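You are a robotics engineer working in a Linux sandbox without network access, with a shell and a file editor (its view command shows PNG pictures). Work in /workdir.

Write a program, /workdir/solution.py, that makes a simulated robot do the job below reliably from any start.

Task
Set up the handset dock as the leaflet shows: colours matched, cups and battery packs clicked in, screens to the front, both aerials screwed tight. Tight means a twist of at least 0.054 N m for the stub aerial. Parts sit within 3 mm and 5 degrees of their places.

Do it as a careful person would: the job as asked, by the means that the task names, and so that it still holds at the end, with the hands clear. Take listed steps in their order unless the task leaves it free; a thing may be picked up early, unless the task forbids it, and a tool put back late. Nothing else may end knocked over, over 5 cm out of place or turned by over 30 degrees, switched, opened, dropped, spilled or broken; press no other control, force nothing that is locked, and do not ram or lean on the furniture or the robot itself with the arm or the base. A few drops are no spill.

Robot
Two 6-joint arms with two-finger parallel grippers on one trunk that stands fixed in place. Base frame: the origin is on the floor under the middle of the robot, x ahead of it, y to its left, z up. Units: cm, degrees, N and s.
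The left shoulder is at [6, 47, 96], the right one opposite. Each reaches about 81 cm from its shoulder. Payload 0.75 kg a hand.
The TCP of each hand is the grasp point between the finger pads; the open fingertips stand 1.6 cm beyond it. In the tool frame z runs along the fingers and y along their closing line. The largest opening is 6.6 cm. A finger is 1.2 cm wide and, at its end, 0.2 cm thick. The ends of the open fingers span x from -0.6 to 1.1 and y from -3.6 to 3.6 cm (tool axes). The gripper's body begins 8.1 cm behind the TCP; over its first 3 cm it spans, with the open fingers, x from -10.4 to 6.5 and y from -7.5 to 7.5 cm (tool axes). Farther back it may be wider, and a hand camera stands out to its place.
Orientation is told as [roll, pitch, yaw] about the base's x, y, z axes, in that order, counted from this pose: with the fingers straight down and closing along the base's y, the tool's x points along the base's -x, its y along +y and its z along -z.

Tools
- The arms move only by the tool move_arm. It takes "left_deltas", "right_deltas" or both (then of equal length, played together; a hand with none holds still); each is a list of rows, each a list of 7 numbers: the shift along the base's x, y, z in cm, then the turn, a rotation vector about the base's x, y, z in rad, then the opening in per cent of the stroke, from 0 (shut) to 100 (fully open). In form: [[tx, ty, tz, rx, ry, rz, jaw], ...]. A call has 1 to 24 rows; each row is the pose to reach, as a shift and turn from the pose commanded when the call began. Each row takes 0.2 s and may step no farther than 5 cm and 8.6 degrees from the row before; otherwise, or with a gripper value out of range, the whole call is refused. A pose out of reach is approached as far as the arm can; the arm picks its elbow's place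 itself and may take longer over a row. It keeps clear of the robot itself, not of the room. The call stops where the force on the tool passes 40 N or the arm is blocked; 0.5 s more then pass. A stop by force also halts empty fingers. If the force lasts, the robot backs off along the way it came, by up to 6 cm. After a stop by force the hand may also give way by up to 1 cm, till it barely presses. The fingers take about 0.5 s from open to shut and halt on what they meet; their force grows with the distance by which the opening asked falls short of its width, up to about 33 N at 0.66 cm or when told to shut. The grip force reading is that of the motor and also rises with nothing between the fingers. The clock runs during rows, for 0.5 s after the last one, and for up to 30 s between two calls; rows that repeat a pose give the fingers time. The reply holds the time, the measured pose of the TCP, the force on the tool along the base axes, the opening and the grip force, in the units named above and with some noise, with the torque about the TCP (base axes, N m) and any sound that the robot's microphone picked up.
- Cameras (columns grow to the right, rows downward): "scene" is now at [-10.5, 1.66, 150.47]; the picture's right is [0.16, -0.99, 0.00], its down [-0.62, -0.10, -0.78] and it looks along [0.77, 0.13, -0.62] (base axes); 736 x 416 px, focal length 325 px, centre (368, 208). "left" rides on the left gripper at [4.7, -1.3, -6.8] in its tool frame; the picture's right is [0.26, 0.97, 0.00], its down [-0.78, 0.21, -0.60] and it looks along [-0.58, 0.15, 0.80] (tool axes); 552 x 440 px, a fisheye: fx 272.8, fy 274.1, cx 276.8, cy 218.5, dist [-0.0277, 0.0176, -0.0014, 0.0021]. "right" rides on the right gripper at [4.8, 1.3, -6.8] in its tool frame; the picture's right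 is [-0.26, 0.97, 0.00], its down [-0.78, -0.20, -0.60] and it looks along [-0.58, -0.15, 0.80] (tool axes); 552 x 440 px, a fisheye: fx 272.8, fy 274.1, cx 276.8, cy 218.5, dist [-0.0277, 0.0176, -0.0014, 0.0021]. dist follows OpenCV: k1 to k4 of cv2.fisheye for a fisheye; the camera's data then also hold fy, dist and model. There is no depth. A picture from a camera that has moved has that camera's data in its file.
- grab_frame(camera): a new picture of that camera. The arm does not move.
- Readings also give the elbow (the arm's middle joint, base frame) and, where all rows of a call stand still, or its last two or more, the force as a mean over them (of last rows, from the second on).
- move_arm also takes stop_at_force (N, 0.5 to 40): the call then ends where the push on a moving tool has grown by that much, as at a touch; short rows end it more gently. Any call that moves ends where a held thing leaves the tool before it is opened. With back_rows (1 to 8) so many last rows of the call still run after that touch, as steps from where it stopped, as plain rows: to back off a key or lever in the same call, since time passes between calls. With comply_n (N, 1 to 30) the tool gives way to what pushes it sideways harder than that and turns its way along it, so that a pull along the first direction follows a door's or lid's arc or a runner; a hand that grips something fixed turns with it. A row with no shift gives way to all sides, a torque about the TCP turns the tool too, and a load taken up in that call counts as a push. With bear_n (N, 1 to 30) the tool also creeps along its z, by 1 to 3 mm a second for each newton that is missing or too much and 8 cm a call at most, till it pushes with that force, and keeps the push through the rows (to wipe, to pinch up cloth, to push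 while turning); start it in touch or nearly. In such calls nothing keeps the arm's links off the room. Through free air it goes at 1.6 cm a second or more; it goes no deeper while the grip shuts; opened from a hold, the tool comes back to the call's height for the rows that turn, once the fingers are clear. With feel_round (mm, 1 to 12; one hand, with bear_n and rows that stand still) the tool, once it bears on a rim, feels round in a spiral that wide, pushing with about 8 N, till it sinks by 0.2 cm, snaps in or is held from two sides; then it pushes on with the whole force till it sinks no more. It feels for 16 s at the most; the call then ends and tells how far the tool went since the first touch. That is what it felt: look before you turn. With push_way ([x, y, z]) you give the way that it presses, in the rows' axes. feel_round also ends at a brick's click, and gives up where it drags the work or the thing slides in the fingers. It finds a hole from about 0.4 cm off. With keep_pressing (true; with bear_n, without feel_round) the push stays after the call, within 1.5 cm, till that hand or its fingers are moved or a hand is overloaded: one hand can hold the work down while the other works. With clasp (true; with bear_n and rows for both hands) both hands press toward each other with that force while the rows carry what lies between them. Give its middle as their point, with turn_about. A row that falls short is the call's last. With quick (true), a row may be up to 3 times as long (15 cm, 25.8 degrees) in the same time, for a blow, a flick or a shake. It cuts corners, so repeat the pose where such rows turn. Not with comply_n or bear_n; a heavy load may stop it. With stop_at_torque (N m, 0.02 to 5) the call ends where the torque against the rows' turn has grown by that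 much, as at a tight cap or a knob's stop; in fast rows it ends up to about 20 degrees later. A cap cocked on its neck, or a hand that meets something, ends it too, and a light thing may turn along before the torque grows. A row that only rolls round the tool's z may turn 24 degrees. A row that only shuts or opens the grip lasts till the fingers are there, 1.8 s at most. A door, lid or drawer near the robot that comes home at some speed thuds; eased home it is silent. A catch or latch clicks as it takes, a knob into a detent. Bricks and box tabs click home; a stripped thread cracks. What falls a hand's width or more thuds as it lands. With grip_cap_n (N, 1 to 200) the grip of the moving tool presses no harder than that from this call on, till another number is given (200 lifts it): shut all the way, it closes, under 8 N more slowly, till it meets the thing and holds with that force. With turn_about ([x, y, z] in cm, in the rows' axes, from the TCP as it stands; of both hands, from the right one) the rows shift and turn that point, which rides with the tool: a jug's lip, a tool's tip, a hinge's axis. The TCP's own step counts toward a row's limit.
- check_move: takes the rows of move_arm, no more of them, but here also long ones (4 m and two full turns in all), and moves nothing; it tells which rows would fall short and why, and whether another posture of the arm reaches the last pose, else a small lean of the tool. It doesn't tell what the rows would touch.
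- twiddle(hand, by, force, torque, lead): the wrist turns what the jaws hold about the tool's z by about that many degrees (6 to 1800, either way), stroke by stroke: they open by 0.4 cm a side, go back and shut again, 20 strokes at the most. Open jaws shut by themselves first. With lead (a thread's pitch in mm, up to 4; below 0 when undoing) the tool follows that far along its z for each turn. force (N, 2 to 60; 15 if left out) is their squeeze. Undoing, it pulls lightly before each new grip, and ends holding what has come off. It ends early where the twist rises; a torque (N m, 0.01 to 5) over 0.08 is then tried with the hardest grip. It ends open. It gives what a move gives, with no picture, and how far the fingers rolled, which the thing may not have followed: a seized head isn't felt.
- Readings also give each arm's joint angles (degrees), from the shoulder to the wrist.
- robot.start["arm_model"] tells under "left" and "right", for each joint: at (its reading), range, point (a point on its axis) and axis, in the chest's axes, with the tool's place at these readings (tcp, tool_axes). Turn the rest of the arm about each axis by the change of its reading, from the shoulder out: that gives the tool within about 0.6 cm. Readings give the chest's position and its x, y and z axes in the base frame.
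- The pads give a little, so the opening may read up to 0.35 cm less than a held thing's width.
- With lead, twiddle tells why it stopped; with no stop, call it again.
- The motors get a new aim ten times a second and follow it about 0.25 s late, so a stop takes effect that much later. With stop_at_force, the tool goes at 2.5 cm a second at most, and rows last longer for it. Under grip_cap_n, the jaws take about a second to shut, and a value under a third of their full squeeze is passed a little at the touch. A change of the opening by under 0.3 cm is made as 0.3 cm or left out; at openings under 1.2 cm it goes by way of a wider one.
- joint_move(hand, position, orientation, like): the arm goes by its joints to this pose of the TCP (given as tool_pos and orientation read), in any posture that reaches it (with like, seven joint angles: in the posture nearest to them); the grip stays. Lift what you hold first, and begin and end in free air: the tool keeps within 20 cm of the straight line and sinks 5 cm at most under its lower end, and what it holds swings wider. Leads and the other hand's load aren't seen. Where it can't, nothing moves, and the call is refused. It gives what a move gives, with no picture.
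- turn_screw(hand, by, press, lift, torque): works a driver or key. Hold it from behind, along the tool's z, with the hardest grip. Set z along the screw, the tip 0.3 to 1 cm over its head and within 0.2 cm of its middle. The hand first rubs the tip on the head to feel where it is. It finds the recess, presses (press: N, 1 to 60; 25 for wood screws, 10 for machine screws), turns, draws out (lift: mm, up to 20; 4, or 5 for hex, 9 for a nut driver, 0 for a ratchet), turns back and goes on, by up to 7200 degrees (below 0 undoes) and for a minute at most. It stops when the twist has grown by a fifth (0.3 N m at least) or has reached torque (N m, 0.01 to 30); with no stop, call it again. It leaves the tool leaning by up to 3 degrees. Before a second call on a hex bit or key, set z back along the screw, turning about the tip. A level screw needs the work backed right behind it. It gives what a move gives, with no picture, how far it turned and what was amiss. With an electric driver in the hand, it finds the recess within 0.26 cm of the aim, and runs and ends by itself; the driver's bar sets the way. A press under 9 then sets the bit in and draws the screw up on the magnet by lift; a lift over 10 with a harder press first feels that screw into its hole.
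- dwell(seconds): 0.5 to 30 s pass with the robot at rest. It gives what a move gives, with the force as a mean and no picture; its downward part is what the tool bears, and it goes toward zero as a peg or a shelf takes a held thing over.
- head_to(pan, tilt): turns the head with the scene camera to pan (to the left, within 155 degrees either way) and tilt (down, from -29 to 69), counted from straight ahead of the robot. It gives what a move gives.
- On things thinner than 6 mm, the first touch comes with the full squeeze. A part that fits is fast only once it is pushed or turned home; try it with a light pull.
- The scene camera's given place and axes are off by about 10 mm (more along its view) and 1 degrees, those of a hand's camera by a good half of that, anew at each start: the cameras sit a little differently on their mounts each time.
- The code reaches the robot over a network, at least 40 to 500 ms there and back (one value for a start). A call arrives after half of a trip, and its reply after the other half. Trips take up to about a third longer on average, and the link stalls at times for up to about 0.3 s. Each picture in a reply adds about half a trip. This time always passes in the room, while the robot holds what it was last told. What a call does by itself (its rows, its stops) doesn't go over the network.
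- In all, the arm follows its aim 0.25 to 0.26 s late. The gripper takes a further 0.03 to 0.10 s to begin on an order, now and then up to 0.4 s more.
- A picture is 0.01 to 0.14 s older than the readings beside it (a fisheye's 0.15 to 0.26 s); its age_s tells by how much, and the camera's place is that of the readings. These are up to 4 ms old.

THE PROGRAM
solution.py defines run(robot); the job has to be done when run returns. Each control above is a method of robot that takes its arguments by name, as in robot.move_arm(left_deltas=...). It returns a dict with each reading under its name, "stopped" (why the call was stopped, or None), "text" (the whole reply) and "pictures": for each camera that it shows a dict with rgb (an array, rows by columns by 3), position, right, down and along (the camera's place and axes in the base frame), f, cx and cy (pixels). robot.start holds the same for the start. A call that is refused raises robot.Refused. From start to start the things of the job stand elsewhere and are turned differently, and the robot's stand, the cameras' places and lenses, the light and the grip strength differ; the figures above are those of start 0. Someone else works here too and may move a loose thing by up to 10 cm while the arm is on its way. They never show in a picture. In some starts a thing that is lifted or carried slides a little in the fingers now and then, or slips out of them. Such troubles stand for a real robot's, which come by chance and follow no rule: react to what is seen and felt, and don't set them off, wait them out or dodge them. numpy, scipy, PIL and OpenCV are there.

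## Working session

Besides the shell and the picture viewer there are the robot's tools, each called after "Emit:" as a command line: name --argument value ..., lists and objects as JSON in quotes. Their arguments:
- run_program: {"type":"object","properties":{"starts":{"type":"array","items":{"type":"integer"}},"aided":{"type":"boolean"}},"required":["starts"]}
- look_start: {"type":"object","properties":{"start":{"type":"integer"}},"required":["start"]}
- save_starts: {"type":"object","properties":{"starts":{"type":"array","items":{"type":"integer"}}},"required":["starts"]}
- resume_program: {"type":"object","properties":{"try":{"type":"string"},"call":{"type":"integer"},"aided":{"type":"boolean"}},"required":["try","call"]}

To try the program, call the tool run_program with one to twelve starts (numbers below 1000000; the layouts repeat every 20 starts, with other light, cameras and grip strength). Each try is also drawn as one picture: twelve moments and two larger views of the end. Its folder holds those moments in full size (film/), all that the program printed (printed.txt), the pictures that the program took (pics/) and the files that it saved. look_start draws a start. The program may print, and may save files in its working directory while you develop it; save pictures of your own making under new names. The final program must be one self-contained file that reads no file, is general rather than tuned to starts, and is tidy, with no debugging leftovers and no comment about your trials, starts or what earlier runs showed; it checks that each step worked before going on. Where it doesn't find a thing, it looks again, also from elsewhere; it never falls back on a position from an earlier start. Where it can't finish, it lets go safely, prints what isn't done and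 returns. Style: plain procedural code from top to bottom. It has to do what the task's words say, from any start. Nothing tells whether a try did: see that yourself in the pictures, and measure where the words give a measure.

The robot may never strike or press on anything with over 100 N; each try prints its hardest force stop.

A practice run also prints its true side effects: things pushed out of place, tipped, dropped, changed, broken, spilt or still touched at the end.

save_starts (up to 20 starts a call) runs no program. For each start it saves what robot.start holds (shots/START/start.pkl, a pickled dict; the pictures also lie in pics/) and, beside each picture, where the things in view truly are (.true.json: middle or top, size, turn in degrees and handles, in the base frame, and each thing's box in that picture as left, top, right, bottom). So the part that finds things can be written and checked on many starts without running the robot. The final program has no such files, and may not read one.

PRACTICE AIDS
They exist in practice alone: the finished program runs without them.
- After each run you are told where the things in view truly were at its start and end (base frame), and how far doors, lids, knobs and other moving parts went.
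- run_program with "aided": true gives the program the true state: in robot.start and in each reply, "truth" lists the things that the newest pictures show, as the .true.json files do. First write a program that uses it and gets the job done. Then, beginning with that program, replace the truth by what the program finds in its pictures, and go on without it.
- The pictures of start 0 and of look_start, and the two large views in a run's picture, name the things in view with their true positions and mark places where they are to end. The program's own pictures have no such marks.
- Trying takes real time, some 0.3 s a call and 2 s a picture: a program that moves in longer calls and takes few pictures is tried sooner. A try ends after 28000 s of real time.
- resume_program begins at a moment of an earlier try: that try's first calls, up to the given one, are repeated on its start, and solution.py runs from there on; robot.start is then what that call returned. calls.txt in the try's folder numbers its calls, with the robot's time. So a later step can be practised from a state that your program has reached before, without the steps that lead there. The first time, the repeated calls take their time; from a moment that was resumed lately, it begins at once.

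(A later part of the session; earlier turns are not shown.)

```bash
cd /workdir; cat src/a_base.py src/b_shapes.py
```

```text
"""Sets up the handset dock as its leaflet shows.

The dock is found with the scene camera and then serves to calibrate both arms and their
cameras. All poses are told in the frame in which the dock stood at first: the origin on the
board under its middle, x to its back, y to bay A, z up. Lengths are in cm, angles in rad.
"""
import cv2
import numpy as np
from scipy.linalg import block_diag
from scipy.optimize import least_squares
from scipy.spatial import ConvexHull
from scipy.spatial.transform import Rotation

HANDS = ("left", "right")
X, Y, Z = np.eye(3)
RANDOM = np.random.default_rng(1)
LINK = {}      # the robot and its last readings
ARM = {}       # for each hand: calibration, commanded joints and opening
THINGS = {}    # every thing by its name: its shape and where it is
cv2.setNumThreads(1)


# ---------------------------------------------------------------- frames

def frame(axes=np.eye(3), place=(0, 0, 0)):
    axes, place = np.asarray(axes, float), np.asarray(place, float)
    pose = np.zeros(np.broadcast_shapes(axes.shape[:-2], place.shape[:-1]) + (4, 4))
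    pose[..., :3, :3], pose[..., :3, 3], pose[..., 3, 3] = axes, place, 1
    return pose


def shift(*place):
    return frame(place=place)


def rot(vector):
    vector = np.asarray(vector, float)
    return Rotation.from_rotvec(vector.reshape(-1, 3)).as_matrix().reshape(vector.shape + (3,))


def turn(axis, degrees):
    return frame(rot(np.multiply.outer(np.radians(degrees), axis)))


def inv(pose):
    back = np.swapaxes(pose[..., :3, :3], -1, -2)
    return frame(back, -(back @ pose[..., :3, 3:])[..., 0])


def apply(pose, points):
    points = np.asarray(points, float)
    if points.ndim == 1:
        return pose[..., :3, :3] @ points + pose[..., :3, 3]
    return points @ np.swapaxes(pose[..., :3, :3], -1, -2) + pose[..., None, :3, 3]


def moved(pose, step, pivot):
    """The pose shifted by step[:3] and turned by the vector step[3:] about the pivot."""
    step = np.asarray(step, float)
    axes = rot(step[..., 3:])
    return frame(axes, step[..., :3] + pivot - (axes @ np.asarray(pivot, float)[..., None])[..., 0]) @ pose


def lifted(pose, height):
    return frame(place=np.multiply.outer(height, Z)) @ pose


def between(first, second, point=(0, 0, 0)):
    """The shift of a point that rides on the pose, and the turn, from the first pose to the second."""
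    swing = Rotation.from_matrix(second[:3, :3] @ first[:3, :3].T).as_rotvec()
    return np.r_[apply(second, point) - apply(first, point), swing]


def norm(vector):
    return np.linalg.norm(vector, axis=-1)


def unit(vector):
    return vector / (norm(vector)[..., None] + 1e-12)


def grid(*axes):
    return np.stack(np.meshgrid(*axes, indexing="ij"), -1).reshape(-1, len(axes))


# ---------------------------------------------------------------- the arms

SHOULDER = {"left": shift(6, 47, 96), "right": shift(6, -47, 96)}
JOINT_SIGNS = {"left": np.array([-1, 1, 1, -1, 1, -1]), "right": np.ones(6)}
UPPER_ARM, FOREARM, HAND_LENGTH = np.array([5.955, 0, 30]), 30.0, 19.98
STRAIGHT_DOWN = np.diag([-1.0, 1, -1])
MOUNT = {"left": frame(rot([-0.5435, -0.4187, 1.2644]), [4.667, -1.242, -6.841]),
         "right": frame(rot([-0.4479, -0.5825, 1.7594]), [4.674, 1.295, -6.809])}
STIFFNESS = np.array([55, 220, 220, 48, 60, 24])               # N m / rad
PLAY = np.radians([0.26, 0.7, 0.33, 0.1, 0.08, 0.18])          # how far each joint trails its aim
SAG = np.radians([0, 0.022, 0.017, 0.029, 0.02, 0])            # how far it sags for each cm of lever
CLOSE_ENOUGH = np.radians([0.05, 0.08, 0.08, 0.15, 0.12, 0.2])
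PARKED = np.radians([0, -22, 103, 0, 80, 0])
WIDEST = 6.6
PAD = np.array([0.2, 0, 1.0])                                  # where the pads bear, in tool axes
FINGER = np.array([[1.68, 0.43, 0.03, 0.5], [-1, 1.33, 0.28, 1.45], [-3, 2.0, 0.47, 2.3],
                   [-5, 2.68, 0.66, 3.9], [-8.1, 2.68, 0.3, 3.9]])   # z, half width, inner and outer face


def links(joints):
    """Elbow, wrist and tool pose as seen from the shoulder."""
    def about(axis, k):
        return rot(joints[..., k, None] * axis)
    axes = about(Z, 0) @ about(Y, 1)
    elbow = axes @ UPPER_ARM
    axes = axes @ about(Y, 2)
    wrist = elbow + FOREARM * axes[..., 2]
    axes = axes @ about(Z, 3) @ about(Y, 4) @ about(Z, 5)
    return elbow, wrist, frame(axes, wrist + HAND_LENGTH * axes[..., 2])


def solve_joints(pose, is_reached=False):
    """Joint angles for a tool pose as seen from the shoulder; nan where it is out of reach."""
    wrist = pose[..., :3, 3] - HAND_LENGTH * pose[..., :3, 2]
    upper, kink = norm(UPPER_ARM), np.arctan2(UPPER_ARM[0], UPPER_ARM[2])
    cosine = (norm(wrist) ** 2 - upper ** 2 - FOREARM ** 2) / (2 * upper * FOREARM)
    bend = np.arccos(np.clip(cosine, -1, 1))
    waist = np.arctan2(wrist[..., 1], wrist[..., 0])
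    lift = (np.arctan2(norm(wrist[..., :2]), wrist[..., 2]) - kink
            - np.arctan2(FOREARM * np.sin(bend), upper + FOREARM * np.cos(bend)))
    forearm = rot(waist[..., None] * Z) @ rot((lift + bend + kink)[..., None] * Y)
    rest = np.swapaxes(forearm, -1, -2) @ pose[..., :3, :3]
    joints = np.stack([waist, lift, bend + kink, np.arctan2(rest[..., 1, 2], rest[..., 0, 2]),
                       np.arccos(np.clip(rest[..., 2, 2], -1, 1)), np.arctan2(rest[..., 2, 1], -rest[..., 2, 0])], -1)
    return np.where((np.abs(cosine)[..., None] <= 1) | is_reached, joints, np.nan)


def sensed(hand):
    """The joint angles that the motors report."""
    reading = LINK["reading"]
    axes = Rotation.from_euler("xyz", reading[hand + "_orientation"], degrees=True).as_matrix() @ STRAIGHT_DOWN
    return solve_joints(inv(SHOULDER[hand]) @ frame(axes, reading[hand + "_tool_pos"]), True)


def tool(hand, joints=None):
    """Where the tool truly is when the motors report these joint angles."""
    joints = sensed(hand) if joints is None else joints
    return ARM[hand]["base"] @ links(joints + ARM[hand]["offset"])[2]


def joints_for(hand, pose):
    return solve_joints(inv(ARM[hand]["base"]) @ pose) - ARM[hand]["offset"]


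def strain(joints, straightest=35):
    """A cost that grows towards the joints' limits and the stretched arm, and is infinite beyond."""
    angle = np.degrees(joints)
    lowest, highest = np.array([-100, -90, straightest, -165, 20, -165]), np.array([100, 66, 150, 165, 112, 165])
    room = np.minimum(angle - lowest, highest - angle)
    cost = (np.maximum(1 - room / [10, 6, 25, 25, 15, 20], 0) ** 2).sum(-1)
    return np.where((room >= 0).all(-1), cost, np.inf)


def opening(hand):
    return LINK["reading"][hand + "_finger_gap"]


# ---------------------------------------------------------------- the kit

PAINT = dict(blue=(42, 70, 118), green=(42, 92, 58), yellow=(140, 115, 40), black=(34, 35, 36), orange=(180, 110, 62),
             grey=(60, 64, 69), hole=(16, 16, 17), brass=(125, 105, 48), wood=(128, 115, 87), table=(122, 117, 88),
             panel=(40, 38, 32), screen=(85, 95, 80), window=(70, 32, 32))
TINTS = ("other", "blue", "green", "yellow", "black", "orange")
BAYS = {"blue": 11.0, "green": 1.0, "yellow": -9.0}
STUDS = {"left": (4.43, 14.8), "right": (4.43, -14.8)}
DOCK_TOP, POCKET_DEPTH, CUP_FLOOR, BAY_FLOOR, NUT_HEIGHT, STUD_HEIGHT = 2.92, 0.68, 0.8, 0.36, 0.28, 1.05
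HOLE_DEPTH, CUP_HEIGHT, BAY_MIDDLE, PACK_PROUD, THREAD_LENGTH = 2.22, 4.2, 7.21, 0.45, 0.45
BOARD_LOW, BOARD_HIGH, BOARD_THICKNESS = np.array([-18.5, -43]), np.array([11.5, 43]), 0.6


def box(xs, ys, zs, bevel=0):
    """The corners of a box with these bounds and with its edges bevelled."""
    points = grid(xs, ys, zs)
    inward = np.sign(points.mean(0) - points)
    return np.vstack([points + bevel * inward * (1 - axis) for axis in np.eye(3)])


def rod(x, y, *profile, sides=24):
    """The corners of an upright rod that has these heights and radii."""
    angles = 2 * np.pi * np.arange(sides) / sides
    return np.array([[x + radius * np.cos(angle), y + radius * np.sin(angle), z] for z, radius in profile for angle in angles])


def label(xs, ys, zs, facing):
    """The corners of a patch of paint, which is taken as a very flat pyramid."""
    return np.vstack([grid(xs, ys, zs), grid(xs, ys, zs).mean(0) + 0.02 * facing])


def dock_solids():
    top, floor = DOCK_TOP, DOCK_TOP - POCKET_DEPTH
    solids = [(box((side * 6, side * 1.95), (-16.5, 16.5), (0, top)), "grey") for side in (-1, 1)]
    cuts = [-16.5] + sorted(y + side * 3.14 for y in BAYS.values() for side in (-1, 1)) + [16.5]
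    solids += [(box((-1.95, 1.95), cuts[k:k + 2], (0, floor if k % 2 else top)), "grey") for k in range(7)]
    for colour, y in BAYS.items():
        solids += [(label((-5.02, -2.38), (y - 4.1, y + 3.13), [top], Z), colour),
                   (rod(-3.6, y - 5, (top, 0.42), (top + 0.01, 0), sides=12), "hole")]
        solids += [(label((-0.31, 0.31), (y + k - 0.16, y + k + 0.16), [floor], Z), "brass") for k in (-0.8, 0, 0.8)]
    for x, y in STUDS.values():
        solids += [(rod(x, y, (top, 0.55), (top + NUT_HEIGHT, 0.55), sides=6), "brass"),
                   (rod(x, y, (top, 0.22), (top + STUD_HEIGHT, 0.22), sides=12), "brass")]
    return solids


def cup_solids(colour):
    solids = [box((-1.9, 1.9), (-3.1, 3.1), (0, CUP_FLOOR), 0.08), box((-1.9, -1.52), (-2.68, 2.68), (CUP_FLOOR, 2.57)),
              np.vstack([box((1.9, inner), (-2.68, 2.68), (CUP_FLOOR, top)) for inner, top in ((1.38, 3.95), (1.6, 4.2))])]
    solids += [np.vstack([box((-1.9, 1.9), (side * 3.1, side * inner), (CUP_FLOOR, top)) for inner, top in ((2.68, 3.95), (2.88, 4.2))])
               for side in (-1, 1)]
    return [(points, colour) for points in solids]


def handset_solids(colour):
    solids = [box((-1.3, 1.3), (-2.58, 2.58), ends, 0.15) for ends in ((0, 4.09), (10.33, 13))]
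    solids += [box((-1.3, 1.3), (side * 2.58, side * 1.89), (0.3, 12.7), 0.1) for side in (-1, 1)]
    solids += [box((-1.3, BAY_FLOOR), (-2.58, 2.58), (0.3, 12.7), 0.14)]
    return [(points, colour) for points in solids] + [
        (label([BAY_FLOOR], (-1.59, 1.59), (4.39, 10), X), "black"), (label([1.3], (-0.91, 0.91), (10.72, 11.35), X), "orange"),
        (label([-1.3], (-2.33, 2.33), (0.7, 12.33), -X), "panel"), (label([-1.32], (-2.02, 2.02), (7.35, 12), -X), "screen"),
        (label((-0.68, 0.68), (-1.68, 1.68), [13], Z), "window")]


def pack_solids():
    return [(box((0, 1.2), (-1.8, 1.8), (-3.02, 3.02), 0.08), "black"), (box((1, 1.8), (-2.09, 2.09), (-3.29, 3.29), 0.09), "black"),
            (label([1.8], (-0.93, 0.93), (2.29, 3.21), X), "orange")]


def stylus_solids(colour):
    return [(rod(0, 0, (0, 0.2), (0.5, 0.36), (8.4, 0.36)), colour), (rod(0, 0, (8.4, 0.52), (9.8, 0.52), (10, 0.33)), colour)]


def aerial_solids():
    return [(rod(0, 0, (0, 0.79), (1.45, 0.79)), "black"), (rod(0, 0, (1.45, 0.68), (8.85, 0.48), (9.2, 0.27)), "black")]


def outline(hull):
    """Rows for points along the edges of a convex solid: place, direction, and the normals of the two faces that meet there."""
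    rows = [np.zeros((0, 12))]
    for facet, k in grid(np.arange(len(hull.simplices)), np.arange(3)):
        normals = hull.equations[[facet, hull.neighbors[facet, k]], :3]
        if facet < hull.neighbors[facet, k] and norm(normals[0] - normals[1]) > 0.2:
            start, end = hull.points[np.delete(hull.simplices[facet], k)]
            axis = np.abs(end - start).argmax()
            spacing = max(0.2, np.ptp(hull.points, axis=0).max() / 100)
            low, high = sorted([start[axis] / spacing + 0.37, end[axis] / spacing + 0.37])
            shares = ((np.arange(np.ceil(low), high) - 0.37) * spacing - start[axis]) / (end - start)[axis]
            rest = np.r_[(end - start) / norm(end - start), normals.ravel()]
            rows.append(np.c_[start + np.outer(shares, end - start), np.tile(rest, (len(shares), 1))])
    return np.vstack(rows)


def add_thing(name, kind, solids):
    """Enters a thing that is made of convex solids, each given by its corners and its paint."""
    hulls, paints = [ConvexHull(points) for points, _ in solids], [paint for _, paint in solids]
    planes = [np.unique(hull.equations.round(6), axis=0) for hull in hulls]
    edges = np.vstack([outline(hull) for hull in hulls])
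    low, high = np.array([hull.min_bound for hull in hulls]), np.array([hull.max_bound for hull in hulls])
    THINGS[name] = dict(
        name=name, kind=kind, is_rod=kind in ("stylus", "aerial"), low=low, high=high,
        middle=(low.min(0) + high.max(0)) / 2, half=(high.max(0) - low.min(0)) / 2,
        planes=np.vstack(planes), owner=np.repeat(np.arange(len(planes)), [len(some) for some in planes]),
        outline=edges[np.unique(np.c_[edges[:, :3], edges[:, 6:9] + edges[:, 9:]].round(3), axis=0, return_index=True)[1]],
        paint=np.log(np.array([PAINT[paint] for paint in paints]) + 10.0),
        tint=np.array([TINTS.index(paint) if paint in TINTS else 0 for paint in paints]), on=None, at=None, last_seen=None, failed=[])


def add_kit():
    add_thing("table", "ground", [(box((-22, 50), (-65, 65), (-3, -BOARD_THICKNESS)), "table")])
    add_thing("board", "ground", [(box(*zip(BOARD_LOW, BOARD_HIGH), (-BOARD_THICKNESS, 0)), "wood")])
    add_thing("rack", "fixture", [(box((-12, -9), (-38.5, -22.5), (0, 2.15)), "wood")])
    add_thing("dock", "fixture", dock_solids())
    for thing in THINGS.values():
        thing["at"] = np.eye(4)
    for colour in BAYS:
        add_thing(colour + " handset", "handset", handset_solids(colour))
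        add_thing(colour + " cup", "cup", cup_solids(colour))
        add_thing(colour + " stylus", "stylus", stylus_solids(colour))
    for number in "123":
        add_thing("pack " + number, "pack", pack_solids())
    for number in "12":
        add_thing("aerial " + number, "aerial", aerial_solids())


def of_kind(*kinds):
    return [thing for thing in THINGS.values() if thing["kind"] in kinds]


def parts():
    return of_kind("handset", "cup", "stylus", "pack", "aerial")


def anchor(name):
    """The pose of what a thing rides on: a hand, another thing, or (None) the room."""
    if name in HANDS:
        return tool(name)
    return np.eye(4) if name is None else where(THINGS[name])


def where(thing):
    return anchor(thing["on"]) @ thing["at"]


def set_pose(thing, pose):
    thing["at"] = inv(anchor(thing["on"])) @ pose


def attach(thing, name, pose=None):
    pose = where(thing) if pose is None else pose
    thing["on"] = name
    set_pose(thing, pose)


def rides_on(thing, name):
    return thing["on"] == name or (thing["on"] in THINGS and rides_on(THINGS[thing["on"]], name))


def is_placed(thing):
    return thing["at"] is not None and (thing["on"] not in THINGS or is_placed(THINGS[thing["on"]]))


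def placed():
    return [thing for thing in THINGS.values() if is_placed(thing)]


def centre(thing):
    return apply(where(thing), thing["middle"])


def corners(thing):
    return thing["middle"] + thing["half"] * grid(*[(-1, 1)] * 3)


def riders(thing):
    return [other for other in THINGS.values() if other["on"] == thing["name"]]


def overhang(thing, poses):
    """How far what rides on the thing reaches below the thing itself in these poses."""
    points = np.vstack([corners(thing)] + [apply(other["at"], corners(other)) for other in riders(thing)])
    heights = apply(poses, points)[..., 2]
    return heights[..., :8].min(-1) - heights.min(-1)


def ground_height(places):
    """The height of the table, the board or the dock under these places."""
    on_board = ((places[..., :2] > BOARD_LOW) & (places[..., :2] < BOARD_HIGH)).all(-1)
    on_dock = (np.abs(apply(inv(where(THINGS["dock"])), places)[..., :2]) < THINGS["dock"]["half"][:2]).all(-1)
    return np.where(on_dock, DOCK_TOP, np.where(on_board, 0, -BOARD_THICKNESS))


# For each kind, the ways it can rest: which of its axes then points up, and what it costs to set it down so.
RESTS = dict(handset=[(X, 0.0), (Z, 0.5), (-X, 0.2), (Y, None), (-Y, None)],
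             cup=[(Z, 0.0), (Y, 0.3), (-Y, 0.3), (X, 0.3), (-X, 0.3), (-Z, None)],
             pack=[(X, 0.0), (-X, None), (Z, 1.0), (-Z, 1.0)],
             aerial=[(Z, 0.5), (X, None)],
             stylus=[(Z, None), (X, 1.0)])


def resting(thing, up, places):
    """Poses of the thing with this axis up and its middle over the places (x, y, yaw in degrees)."""
    tip = np.cross(up, Z) * np.pi / 2 if abs(up @ Z) < 0.5 else X * np.pi * (up @ Z < 0)
    spots = places * [1, 1, 0]
    spots[:, 2] = ground_height(spots) + abs(up @ thing["half"])
    if thing["kind"] == "stylus" and up @ Z > 0.5:
        spots[:, 2] += 0.4
    poses = frame(place=spots) @ turn(Z, places[:, 2]) @ frame(rot(tip)) @ shift(*-thing["middle"])
    return lifted(poses, overhang(thing, poses))
```

```bash
cd /workdir; cat src/d_motion.py
```

```text
# ---------------------------------------------------------------- room to move

# Space off the board that is left to the leaflet, to whatever lies at the sides, and to the robot's stand.
KEEP_OUT = [(shift(41, 5, 0), np.array([19, 35, 30])), (shift(18, 67, 0), np.array([42, 20, 5])),
            (shift(18, -67, 0), np.array([42, 20, 7])), (shift(-47, 0, 0), np.array([23, 80, 10]))]


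def fill(low, high, radius):
    """Spheres (x, y, z, radius) that fill a box."""
    low, high = np.add(low, radius), np.subtract(high, radius)
    counts = np.ceil(np.maximum(high - low, 0) / (1.5 * radius) - 0.01).astype(int) + 1
    centres = grid(*[np.linspace(a, b, n) if n > 1 else [(a + b) / 2] for a, b, n in zip(low, high, counts)])
    return np.c_[centres, np.full(len(centres), radius)]


def hand_spheres():
    """Spheres in tool axes; the last column tells to which side each goes when the fingers open."""
    finger = []
    for z in (1.4, 0.9, 0.3, -0.4, -1.2, -2.2, -3.4, -4.8, -6.6):
        half, inner, outer = (np.interp(-z, -FINGER[:, 0], FINGER[:, k]) for k in (1, 2, 3))
        finger.append(fill([PAD[0] - half, inner, z], [PAD[0] + half, outer, z], (outer - inner) / 2))
    finger = np.vstack(finger)
    body = np.vstack([fill([-2.4, -7.7, -11.1], [2.8, 7.7, -8.0], 1.55), fill([-10.6, -2.4, -13], [-5.6, 2.4, -8.4], 1.4),
                      fill([3.6, -2.2, -9.4], [6.7, 2.2, -6.3], 1.2), fill([-6, -2, -14], [4, 2, -10], 2),
                      fill([-3.2, -3.2, -23], [3.2, 3.2, -10], 3.2)])
    return np.vstack([np.c_[spheres, np.full(len(spheres), side)]
                      for spheres, side in ((finger, 1), (finger * [1, -1, 1, 1], -1), (body, 0))])


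HAND_SPHERES = hand_spheres()
HAND_SLOP = 0.1 * norm(HAND_SPHERES[:, :3] - 1.5 * Z)     # farther from the fingertips, more room is wanted


def other_hand(hand):
    return HANDS[hand == "left"]


def load_of(hand):
    return [thing for thing in parts() if rides_on(thing, hand)]


def hand_at(poses, gaps):
    """The centres of the hand's spheres at these tool poses and openings."""
    return apply(poses, HAND_SPHERES[:, :3] + np.multiply.outer(np.multiply.outer(gaps, HAND_SPHERES[:, 4] / 2), Y))


def arm_spheres(hand, joints, gap):
    """Centres and radii of spheres over hand and forearm, for each row of joint angles."""
    base = ARM[hand]["base"]
    elbow, wrist, pose = links(joints + ARM[hand]["offset"])
    forearm = apply(base, wrist[:, None] + np.linspace(0.1, 1, 7)[:, None] * (elbow - wrist)[:, None])
    return np.concatenate([hand_at(base @ pose, gap), forearm], 1), np.r_[HAND_SPHERES[:, 3], [3.5] * 7]


def blocks_of(things):
    """The things as boxes: the pose of the middle and half the size."""
    blocks = []
    for thing in things:
        pose = where(thing)
        if thing["name"] == "dock":
            blocks.append((pose @ shift(0, 0, DOCK_TOP / 2), thing["half"] * [1, 1, 0] + DOCK_TOP / 2 * Z))
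            blocks += [(pose @ shift(x, y, DOCK_TOP), np.array([0.5, 0.5, STUD_HEIGHT])) for x, y in STUDS.values()]
        else:
            blocks.append((pose @ shift(*thing["middle"]), thing["half"]))
    return blocks


def room(centres, radii, wanted, blocks):
    """For each row of spheres, the smallest gap to the blocks as a share of the gap wanted; 1 at most."""
    least = np.ones(len(centres))
    lowest, highest = (centres - (radii + wanted)[:, None]).min(1), (centres + (radii + wanted)[:, None]).max(1)
    for pose, half in blocks:
        reach = np.abs(pose[:3, :3]) @ half
        near = np.flatnonzero(((lowest < pose[:3, 3] + reach) & (highest > pose[:3, 3] - reach)).all(1) & (least > -1))
        outside = np.abs((centres[near] - pose[:3, 3]) @ pose[:3, :3]) - half
        gaps = norm(np.maximum(outside, 0)) + np.minimum(outside.max(2), 0) - radii
        least[near] = np.minimum(least[near], (gaps / wanted).min(1))
    return least


def hand_room(poses, gaps, things):
    """The room that the hand has among the things when it works at these poses."""
    centres, body = hand_at(poses, gaps), HAND_SPHERES[:, 4] == 0
    return np.minimum(room(centres, HAND_SPHERES[:, 3], 0.3 + HAND_SLOP, blocks_of(things)),
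                      room(centres[:, body], HAND_SPHERES[body, 3], HAND_SLOP[body], KEEP_OUT))


def travel_room(hand, joints, gap):
    """The room that the arm and its load have when they pass through these joint angles."""
    load, other = load_of(hand), other_hand(hand)
    centres, radii = arm_spheres(hand, joints, gap)
    wanted = 4 + np.r_[HAND_SLOP, [2] * 7]
    for thing in load:
        spheres = fill(thing["middle"] - thing["half"], thing["middle"] + thing["half"], min(thing["half"].min(), 0.9))
        carried = apply(tool(hand, joints) @ inv(tool(hand)) @ where(thing), spheres[:, :3])
        centres, radii, wanted = np.concatenate([centres, carried], 1), np.r_[radii, spheres[:, 3]], np.r_[wanted, [4.5] * len(spheres)]
    blocks = blocks_of(thing for thing in placed() if not rides_on(thing, hand)) + KEEP_OUT
    if not all(is_placed(thing) for thing in parts()):
        blocks.append((shift(0, 0, 0), np.array([40, 70, 13])))
    others, sizes = arm_spheres(other, sensed(other)[None], opening(other))
    blocks += [(shift(*point), np.full(3, size + 1)) for point, size in zip(others[0, ::2], sizes[::2]) if size > 1]
    return room(centres, radii, wanted, blocks)


# ---------------------------------------------------------------- moving

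def call(tool_name, **arguments):
    """Tells whether the robot took the call and went through with it."""
    try:
        reply = getattr(LINK["robot"], tool_name)(**arguments)
    except LINK["robot"].Refused as refusal:
        print("Refused:", refusal)
        return False
    LINK["reading"] = reply
    LINK["clicks"] += any(word in line for line in reply["text"].splitlines() if "heard" in line for word in ("snap", "click"))
    dev_call(tool_name, arguments, reply)  # DEV
    return not reply["stopped"] and "out of reach" not in reply["text"]


def dense(path, step=3.5):
    """The path of joint angles with enough points put between for the tool to make only small steps."""
    points = [path[:1]]
    for start, end in zip(path, path[1:]):
        poses = links(np.linspace(start, end, 9))[2]
        length = norm(np.diff(poses[:, :3, 3], axis=0)).max() / step
        swing = Rotation.from_matrix(poses[1:, :3, :3] @ np.swapaxes(poses[:-1, :3, :3], 1, 2)).magnitude().max() / 0.125
        points.append(np.linspace(start, end, 2 + int(8 * max(length, swing)))[1:])
    return np.vstack(points)


def send(hand, path, rest=0, **options):
    """Commands the joints along the path. Tells whether the robot went through with it."""
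    arm = ARM[hand]
    path = np.array([arm["aim"], *path] + [path[-1]] * rest)
    path[1:, 2], path[1:, 4] = np.maximum(path[1:, 2], np.radians(23)), np.maximum(path[1:, 4], np.radians(10))
    path = dense(path)[1:]
    for piece in np.array_split(path, (len(path) + 23) // 24):
        start = links(arm["aim"])[2]
        rows = [[*between(start, pose).tolist(), 100 * arm["jaw"] / WIDEST] for pose in links(piece)[2]]
        if not call("move_arm", **{hand + "_deltas": rows}, **options):
            arm["aim"], arm["astray"] = aim_for(hand, sensed(hand)), True
            return False
        arm["aim"] = piece[-1]
    return True


def set_aim(hand, joints):
    """Goes to these joint angles by an absolute command, after which the robot's aim is known for sure."""
    pose = SHOULDER[hand] @ links(joints)[2]
    angles = Rotation.from_matrix(pose[:3, :3] @ STRAIGHT_DOWN).as_euler("xyz", degrees=True)
    like = np.insert(np.degrees(joints * JOINT_SIGNS[hand]), 2, 0)
    if call("joint_move", hand=hand, position=pose[:3, 3].tolist(), orientation=angles.tolist(), like=like.tolist()):
        ARM[hand].update(aim=joints, astray=False)


def grip(hand, width, **options):
    ARM[hand]["jaw"] = float(np.clip(width, 0, WIDEST))
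    return send(hand, [ARM[hand]["aim"]], 1, **options)


def route(hand, goal, gap):
    """The least risky way to the goal on which the arm first rises by its shoulder and at last sinks by it."""
    start, shoulder = sensed(hand), np.eye(6)[1]
    rises = grid(*[[0, 0.1, 0.22, 0.36, 0.55]] * 2)
    best = np.inf, None
    for first, second in rises[np.argsort(rises.sum(1))]:
        path = np.array([start, start - first * shoulder, goal - second * shoulder, goal])
        if best[0] > 0.1 * (first + second):
            risk = (np.exp(6 - 6 * travel_room(hand, dense(path, 1.8), gap)) - 1).sum() / 400
            best = min(best, (risk + 0.1 * (first + second), path), key=lambda pair: pair[0])
    return best[1]


def aim_for(hand, joints):
    """The aim that makes the joints settle at these angles, but for their play."""
    heights = links(joints[..., None, :] + 1e-5 * np.eye(7, 6))[2][..., 2, 3]
    return joints + SAG * (heights[..., :6] - heights[..., 6:]) / 1e-5 + ARM[hand]["bias"]


def learn_bias(hand, start, least):
    """Learns how far off their aim the joints settle; those that came more than the least angle have used up their play."""
    arm, here = ARM[hand], sensed(hand)
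    lag = arm["aim"] - aim_for(hand, here)
    play = np.where(np.abs(here - start) > least, PLAY * np.sign(here - start), np.clip(lag, -PLAY, PLAY))
    arm["bias"] = arm["bias"] + 0.25 * np.clip(lag - play, -0.012, 0.012)


def travel(hand, goal, jaw=None):
    """Goes through free air to these joint angles. Tells whether it got there."""
    arm = ARM[hand]
    if not np.isfinite(goal).all():
        return False
    if arm["astray"]:
        arm["bias"] = np.zeros(6)
        set_aim(hand, aim_for(hand, sensed(hand)) - 0.02 * np.eye(6)[1])
    arm.update(base=arm["stand"], jaw=arm["jaw"] if jaw is None else jaw)
    way = route(hand, goal, max(arm["jaw"], opening(hand)))
    path, trailing, origin = [], np.zeros(6), way[0]
    for start, end, step in zip(way, way[1:], (2, 3.5, 2)):
        if norm(end - start) > 0:
            moving = np.abs(end - start) > CLOSE_ENOUGH
            trailing, origin = np.where(moving, PLAY * np.sign(end - start), trailing), np.where(moving, start, origin)
            path += list(aim_for(hand, dense(np.array([start, end, end]), step)[1:]) + trailing)
    went = send(hand, path or [arm["aim"]], 1)
    if went:
        learn_bias(hand, origin, 0.03)
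    return went


def park(hand):
    if np.abs(sensed(hand) - PARKED).max() > 0.1:
        travel(hand, PARKED)


def give_for(hand, force, point):
    """How far beyond their place the joints must be aimed for the tool to push with this force at this point."""
    joints = sensed(hand)
    poses = tool(hand, np.vstack([joints, joints + 1e-5 * np.eye(6)]))
    places = apply(poses, apply(inv(poses[0]), point)) / 100
    return (places[1:] - places[0]) / 1e-5 @ force / STIFFNESS


def nudge(hand, target, push=None, point=None, step=1.0, rest=1):
    """One straight move to the target that allows for the play in the joints; in touch, with a push (N) at a point."""
    start, here = sensed(hand), tool(hand)
    way = between(here, target)
    count = 1 + int(max(norm(way[:3]) / step, norm(way[3:]) / (0.08 * step)))
    path = joints_for(hand, moved(here, np.outer(np.arange(1, count + 1) / count, way), here[:3, 3]))
    path = path[path[:, 2] > min(np.radians(25), start[2])] - start
    if not len(path):
        return False
    give = 0 if push is None else give_for(hand, np.asarray(push, float), target[:3, 3] if point is None else point)
    side = np.sign(path[-1] + give) * (np.abs(path[-1] + give) > CLOSE_ENOUGH)
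    went = send(hand, aim_for(hand, start + path) + give + PLAY * side, rest)
    if went and push is None:
        learn_bias(hand, start, 1.5 * CLOSE_ENOUGH)
    return went


def sweep(hand, poses, push=np.zeros(3), **options):
    """Takes the tool through these close poses, the first of which is about where it is, with a push (N) at the pads."""
    joints = joints_for(hand, poses[1:])
    if not np.isfinite(joints).all():
        return False
    trailing = [np.clip(ARM[hand]["aim"] - aim_for(hand, sensed(hand)), -PLAY, PLAY)]
    for step in np.diff([sensed(hand), *joints], axis=0):
        trailing.append(np.clip(trailing[-1] + 4 * step, -PLAY, PLAY))
    return send(hand, aim_for(hand, joints) + trailing[1:] + give_for(hand, push, apply(tool(hand), PAD)), **options)


def settle(hand, target, within, tries, point=PAD, upright=0.5):
    """Nudges till a point of the tool is within so many cm of its target; errors in height count by `upright`."""
    for attempt in range(tries + 1):
        error = between(tool(hand), target, point)
        if norm(error[:3] * [1, 1, upright]) < within and norm(error[3:]) < 0.008 + 0.05 * within:
            return True
        if attempt == tries or not nudge(hand, target):
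            return False


def descend(hand, target, within=0.12):
    """Comes straight down on the target from above it. Tells whether nothing was in the way."""
    height = tool(hand)[2, 3] - target[2, 3]
    settle(hand, lifted(target, height), 2 * within, 3, upright=0.2)
    for stop in np.linspace(height, 0.3, 2 + int(height / 2.2))[1:]:
        if not nudge(hand, lifted(target, stop)):
            return False
        if tool(hand)[2, 3] - target[2, 3] > stop + 0.9:
            bias = ARM[hand]["bias"]
            nudge(hand, lifted(target, stop))
            if tool(hand)[2, 3] - target[2, 3] > stop + 0.9:
                ARM[hand]["bias"] = bias
                return False
        settle(hand, lifted(target, stop), 2.5 * within, 2, upright=0)
    return True


def rise(hand, height):
    """Goes straight up, or as far as the arm reaches."""
    target = lifted(tool(hand), height)
    nudge(hand, lifted(tool(hand), min(height, 1.5)), step=0.5)
    return nudge(hand, target, step=1.5, rest=1)


# ---------------------------------------------------------------- looking about

def viewpoints(hand, point, nearest, farthest, count=900):
    """Joint angles from which the hand's camera has a clear view of the point, with their costs and the camera's places."""
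    lean = np.c_[RANDOM.normal(0, 0.5, (count, 2)), np.zeros(count)]
    axes = rot(lean) @ turn(Z, RANDOM.uniform(0, 360, count))[:, :3, :3] @ STRAIGHT_DOWN
    eye, distance = ARM[hand]["mount"][:3, 3], RANDOM.uniform(nearest, farthest, count)
    poses = frame(axes, point) @ frame(place=-eye - np.outer(distance, unit(np.array([-0.33, -0.04 * eye[1], 1]))))
    joints, eyes = joints_for(hand, poses), apply(poses, eye)
    cost = strain(joints)
    keep = np.flatnonzero(np.isfinite(cost) & (eyes[:, 2] - point[2] > 0.3 * distance))
    keep = keep[travel_room(hand, joints[keep], WIDEST) >= 0.8]
    scene = [(thing, pose) for thing, pose in present_scene() if (np.abs(apply(inv(pose), point) - thing["middle"]) > thing["half"] + 0.3).any()]
    keep = keep[cast(scene, point, unit(eyes[keep] - point))["depth"] > distance[keep]]
    return joints[keep], cost[keep], eyes[keep]


def look_at(point, hands=HANDS, distances=(15, 24), unlike=(), steep=1):
    """A picture of the point by whichever of the hands can best take it, from another side than these pictures."""
    choices = []
    for hand in hands:
        joints, cost, eyes = viewpoints(hand, point, *distances)
        cost = cost + 0.25 * np.abs(joints - sensed(hand)).max(1) + 0.04 * norm(eyes - point) - steep * unit(eyes - point)[:, 2]
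        for picture in unlike:
            cost += 4 * np.maximum(unit(eyes - point) @ unit(picture["pose"][:3, 3] - point) - 0.5, 0)
        if len(cost):
            choices.append((cost.min(), hand, joints[cost.argmin()]))
    if not choices:
        return []
    _, hand, joints = min(choices, key=lambda choice: choice[0])
    park(other_hand(hand))
    travel(hand, joints, WIDEST)
    return [look(hand)]


def find_dock():
    """The dock's pose in the robot's base frame, or None."""
    tilts = [(0, 52), (0, 42), (20, 50), (-20, 50), (0, 62)]
    for pan, tilt in tilts:
        call("head_to", pan=pan, tilt=tilt)
        picture = grab("scene")

        def score(poses):
            return dock_likeness(picture, inv(picture["pose"]) @ poses)
        guesses = grid(np.arange(24, 76, 1.5), np.arange(-30, 31, 2.0), [70, 75, 80], [-24, -12, 0, 12, 24])
        poses = frame(place=guesses[:, :3]) @ turn(Z, guesses[:, 3])
        scores = np.concatenate([score(some) for some in np.array_split(poses, 10)])
        pose, merit = climb(score, poses[np.argsort(-scores)[:8]], [1, 1, 2, 0, 0, 0.08], np.zeros(3))
        picture["pose"] = inv(pose) @ picture["pose"]
        camera = fit([picture], THINGS["dock"], FIXED, 2, leeway([2, 2, 3], [0.3, 0.3, 4]))[0]
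        dev_note("dock", merit, pose[:3, 3], THINGS["dock"]["support"], (given_pose(picture) @ inv(camera))[:3, 3])  # DEV
        if merit > 0.6 and THINGS["dock"]["support"] > 0.4:
            return given_pose(picture) @ inv(camera)
    return None


def relocate_dock():
    """Looks at the dock from afar, in case it has been moved. Tells whether it was seen."""
    pictures = []
    for _ in range(4):
        pictures += look_at(centre(THINGS["dock"]), HANDS, (28, 36), pictures)
        if pictures and track(pictures[-1], THINGS["dock"], leeway([2, 2, 0.01], [0.05, 0.05, 5])):
            dev_note("DOCK", between(np.eye(4), where(THINGS["dock"])))  # DEV
            return True
    return False


def solve_arm(hand, shots, base):
    """Fits the arm's base, its joints' offsets and its camera's mount to where the camera was seen to be."""
    joints, cameras = (np.array(column) for column in zip(*shots))
    spread = np.r_[2, 2, 2, 0.015, 0.015, 0.04, 0.03, 0.03, 0.03, 0.06, 0.06, 0.06, 0.4, 0.4, 0.6, 0.007, 0.007, 0.007]

    def model(values):
        values = values * spread
        return dict(base=moved(base, values[:6], np.zeros(3)), offset=values[6:12],
                    mount=MOUNT[hand] @ frame(rot(values[15:]), values[12:15]))

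    def misfit(values):
        arm = model(values)
        error = arm["base"] @ links(joints + arm["offset"])[2] @ arm["mount"] @ inv(cameras)
        return np.r_[np.c_[error[:, :3, 3] / 0.06, Rotation.from_matrix(error[:, :3, :3]).as_rotvec() / 0.004].ravel(), values]
    values = least_squares(misfit, np.zeros(18)).x
    values = least_squares(misfit, values, loss="soft_l1").x
    ARM[hand].update(model(values), stand=model(values)["base"])
    dev_note("arm", hand, len(shots), "rms", np.sqrt((misfit(values)[:-18].reshape(-1, 6) ** 2).mean(0)), values * spread)  # DEV
    return np.abs(misfit(values)[:-18]).reshape(-1, 6).max(1)


def calibrate(hand):
    """Views the dock from many postures. Returns the pictures, or None if the arm could not be pinned down."""
    dock, base, shots, pictures, tried = THINGS["dock"], ARM[hand]["base"], [], [], [PARKED]
    side = 1 if hand == "left" else -1
    for attempt in range(22):
        point = np.array([0, side * RANDOM.uniform(-3, 12), DOCK_TOP + 1.5])
        joints, cost, eyes = viewpoints(hand, point, 22, 32)
        if not len(joints):
            continue
        novelty = norm((joints[:, None] - tried) * [3, 1.5, 1.5, 1, 1.5, 0.6]).min(1) * min(attempt / 2, 1)
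        cost += 0.5 * np.abs(joints - sensed(hand)).max(1) - 2 * novelty - 3 * np.minimum(unit(eyes - point)[:, 2], 0.8)
        tried.append(joints[cost.argmin()])
        travel(hand, tried[-1], WIDEST)
        picture = look(hand)
        if len(shots) < 5:
            spread, wrist = np.array([1.5, 1.5, 1.5, 0.07, 0.07, 0.07]), apply(picture["pose"], -8 * Z)
            guesses = moved(picture["pose"], RANDOM.normal(size=(3000, 6)) * spread, wrist)
            picture["pose"], _ = climb(lambda poses: dock_likeness(picture, inv(poses)), guesses, spread / 2, 25 * Z, 7)
        camera = fit([picture], dock, FIXED, 10, leeway(2, 4))[0]
        dev_note("view", np.degrees(picture["joints"]), dock["support"], dock["shown"])  # DEV
        if dock["support"] > 0.55 and dock["shown"] > 200:
            shots.append((picture["joints"], camera))
            pictures.append(picture)
            misfits = solve_arm(hand, shots, base)
            if len(shots) > 5 and misfits.max() > 6:
                del shots[misfits.argmax()], pictures[misfits.argmax()]
                misfits = solve_arm(hand, shots, base)
            if len(shots) >= 10 and misfits.max() <= 6:
                for picture, (_, camera) in zip(pictures, shots):
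                    picture["pose"] = camera
                return pictures
    return None
```

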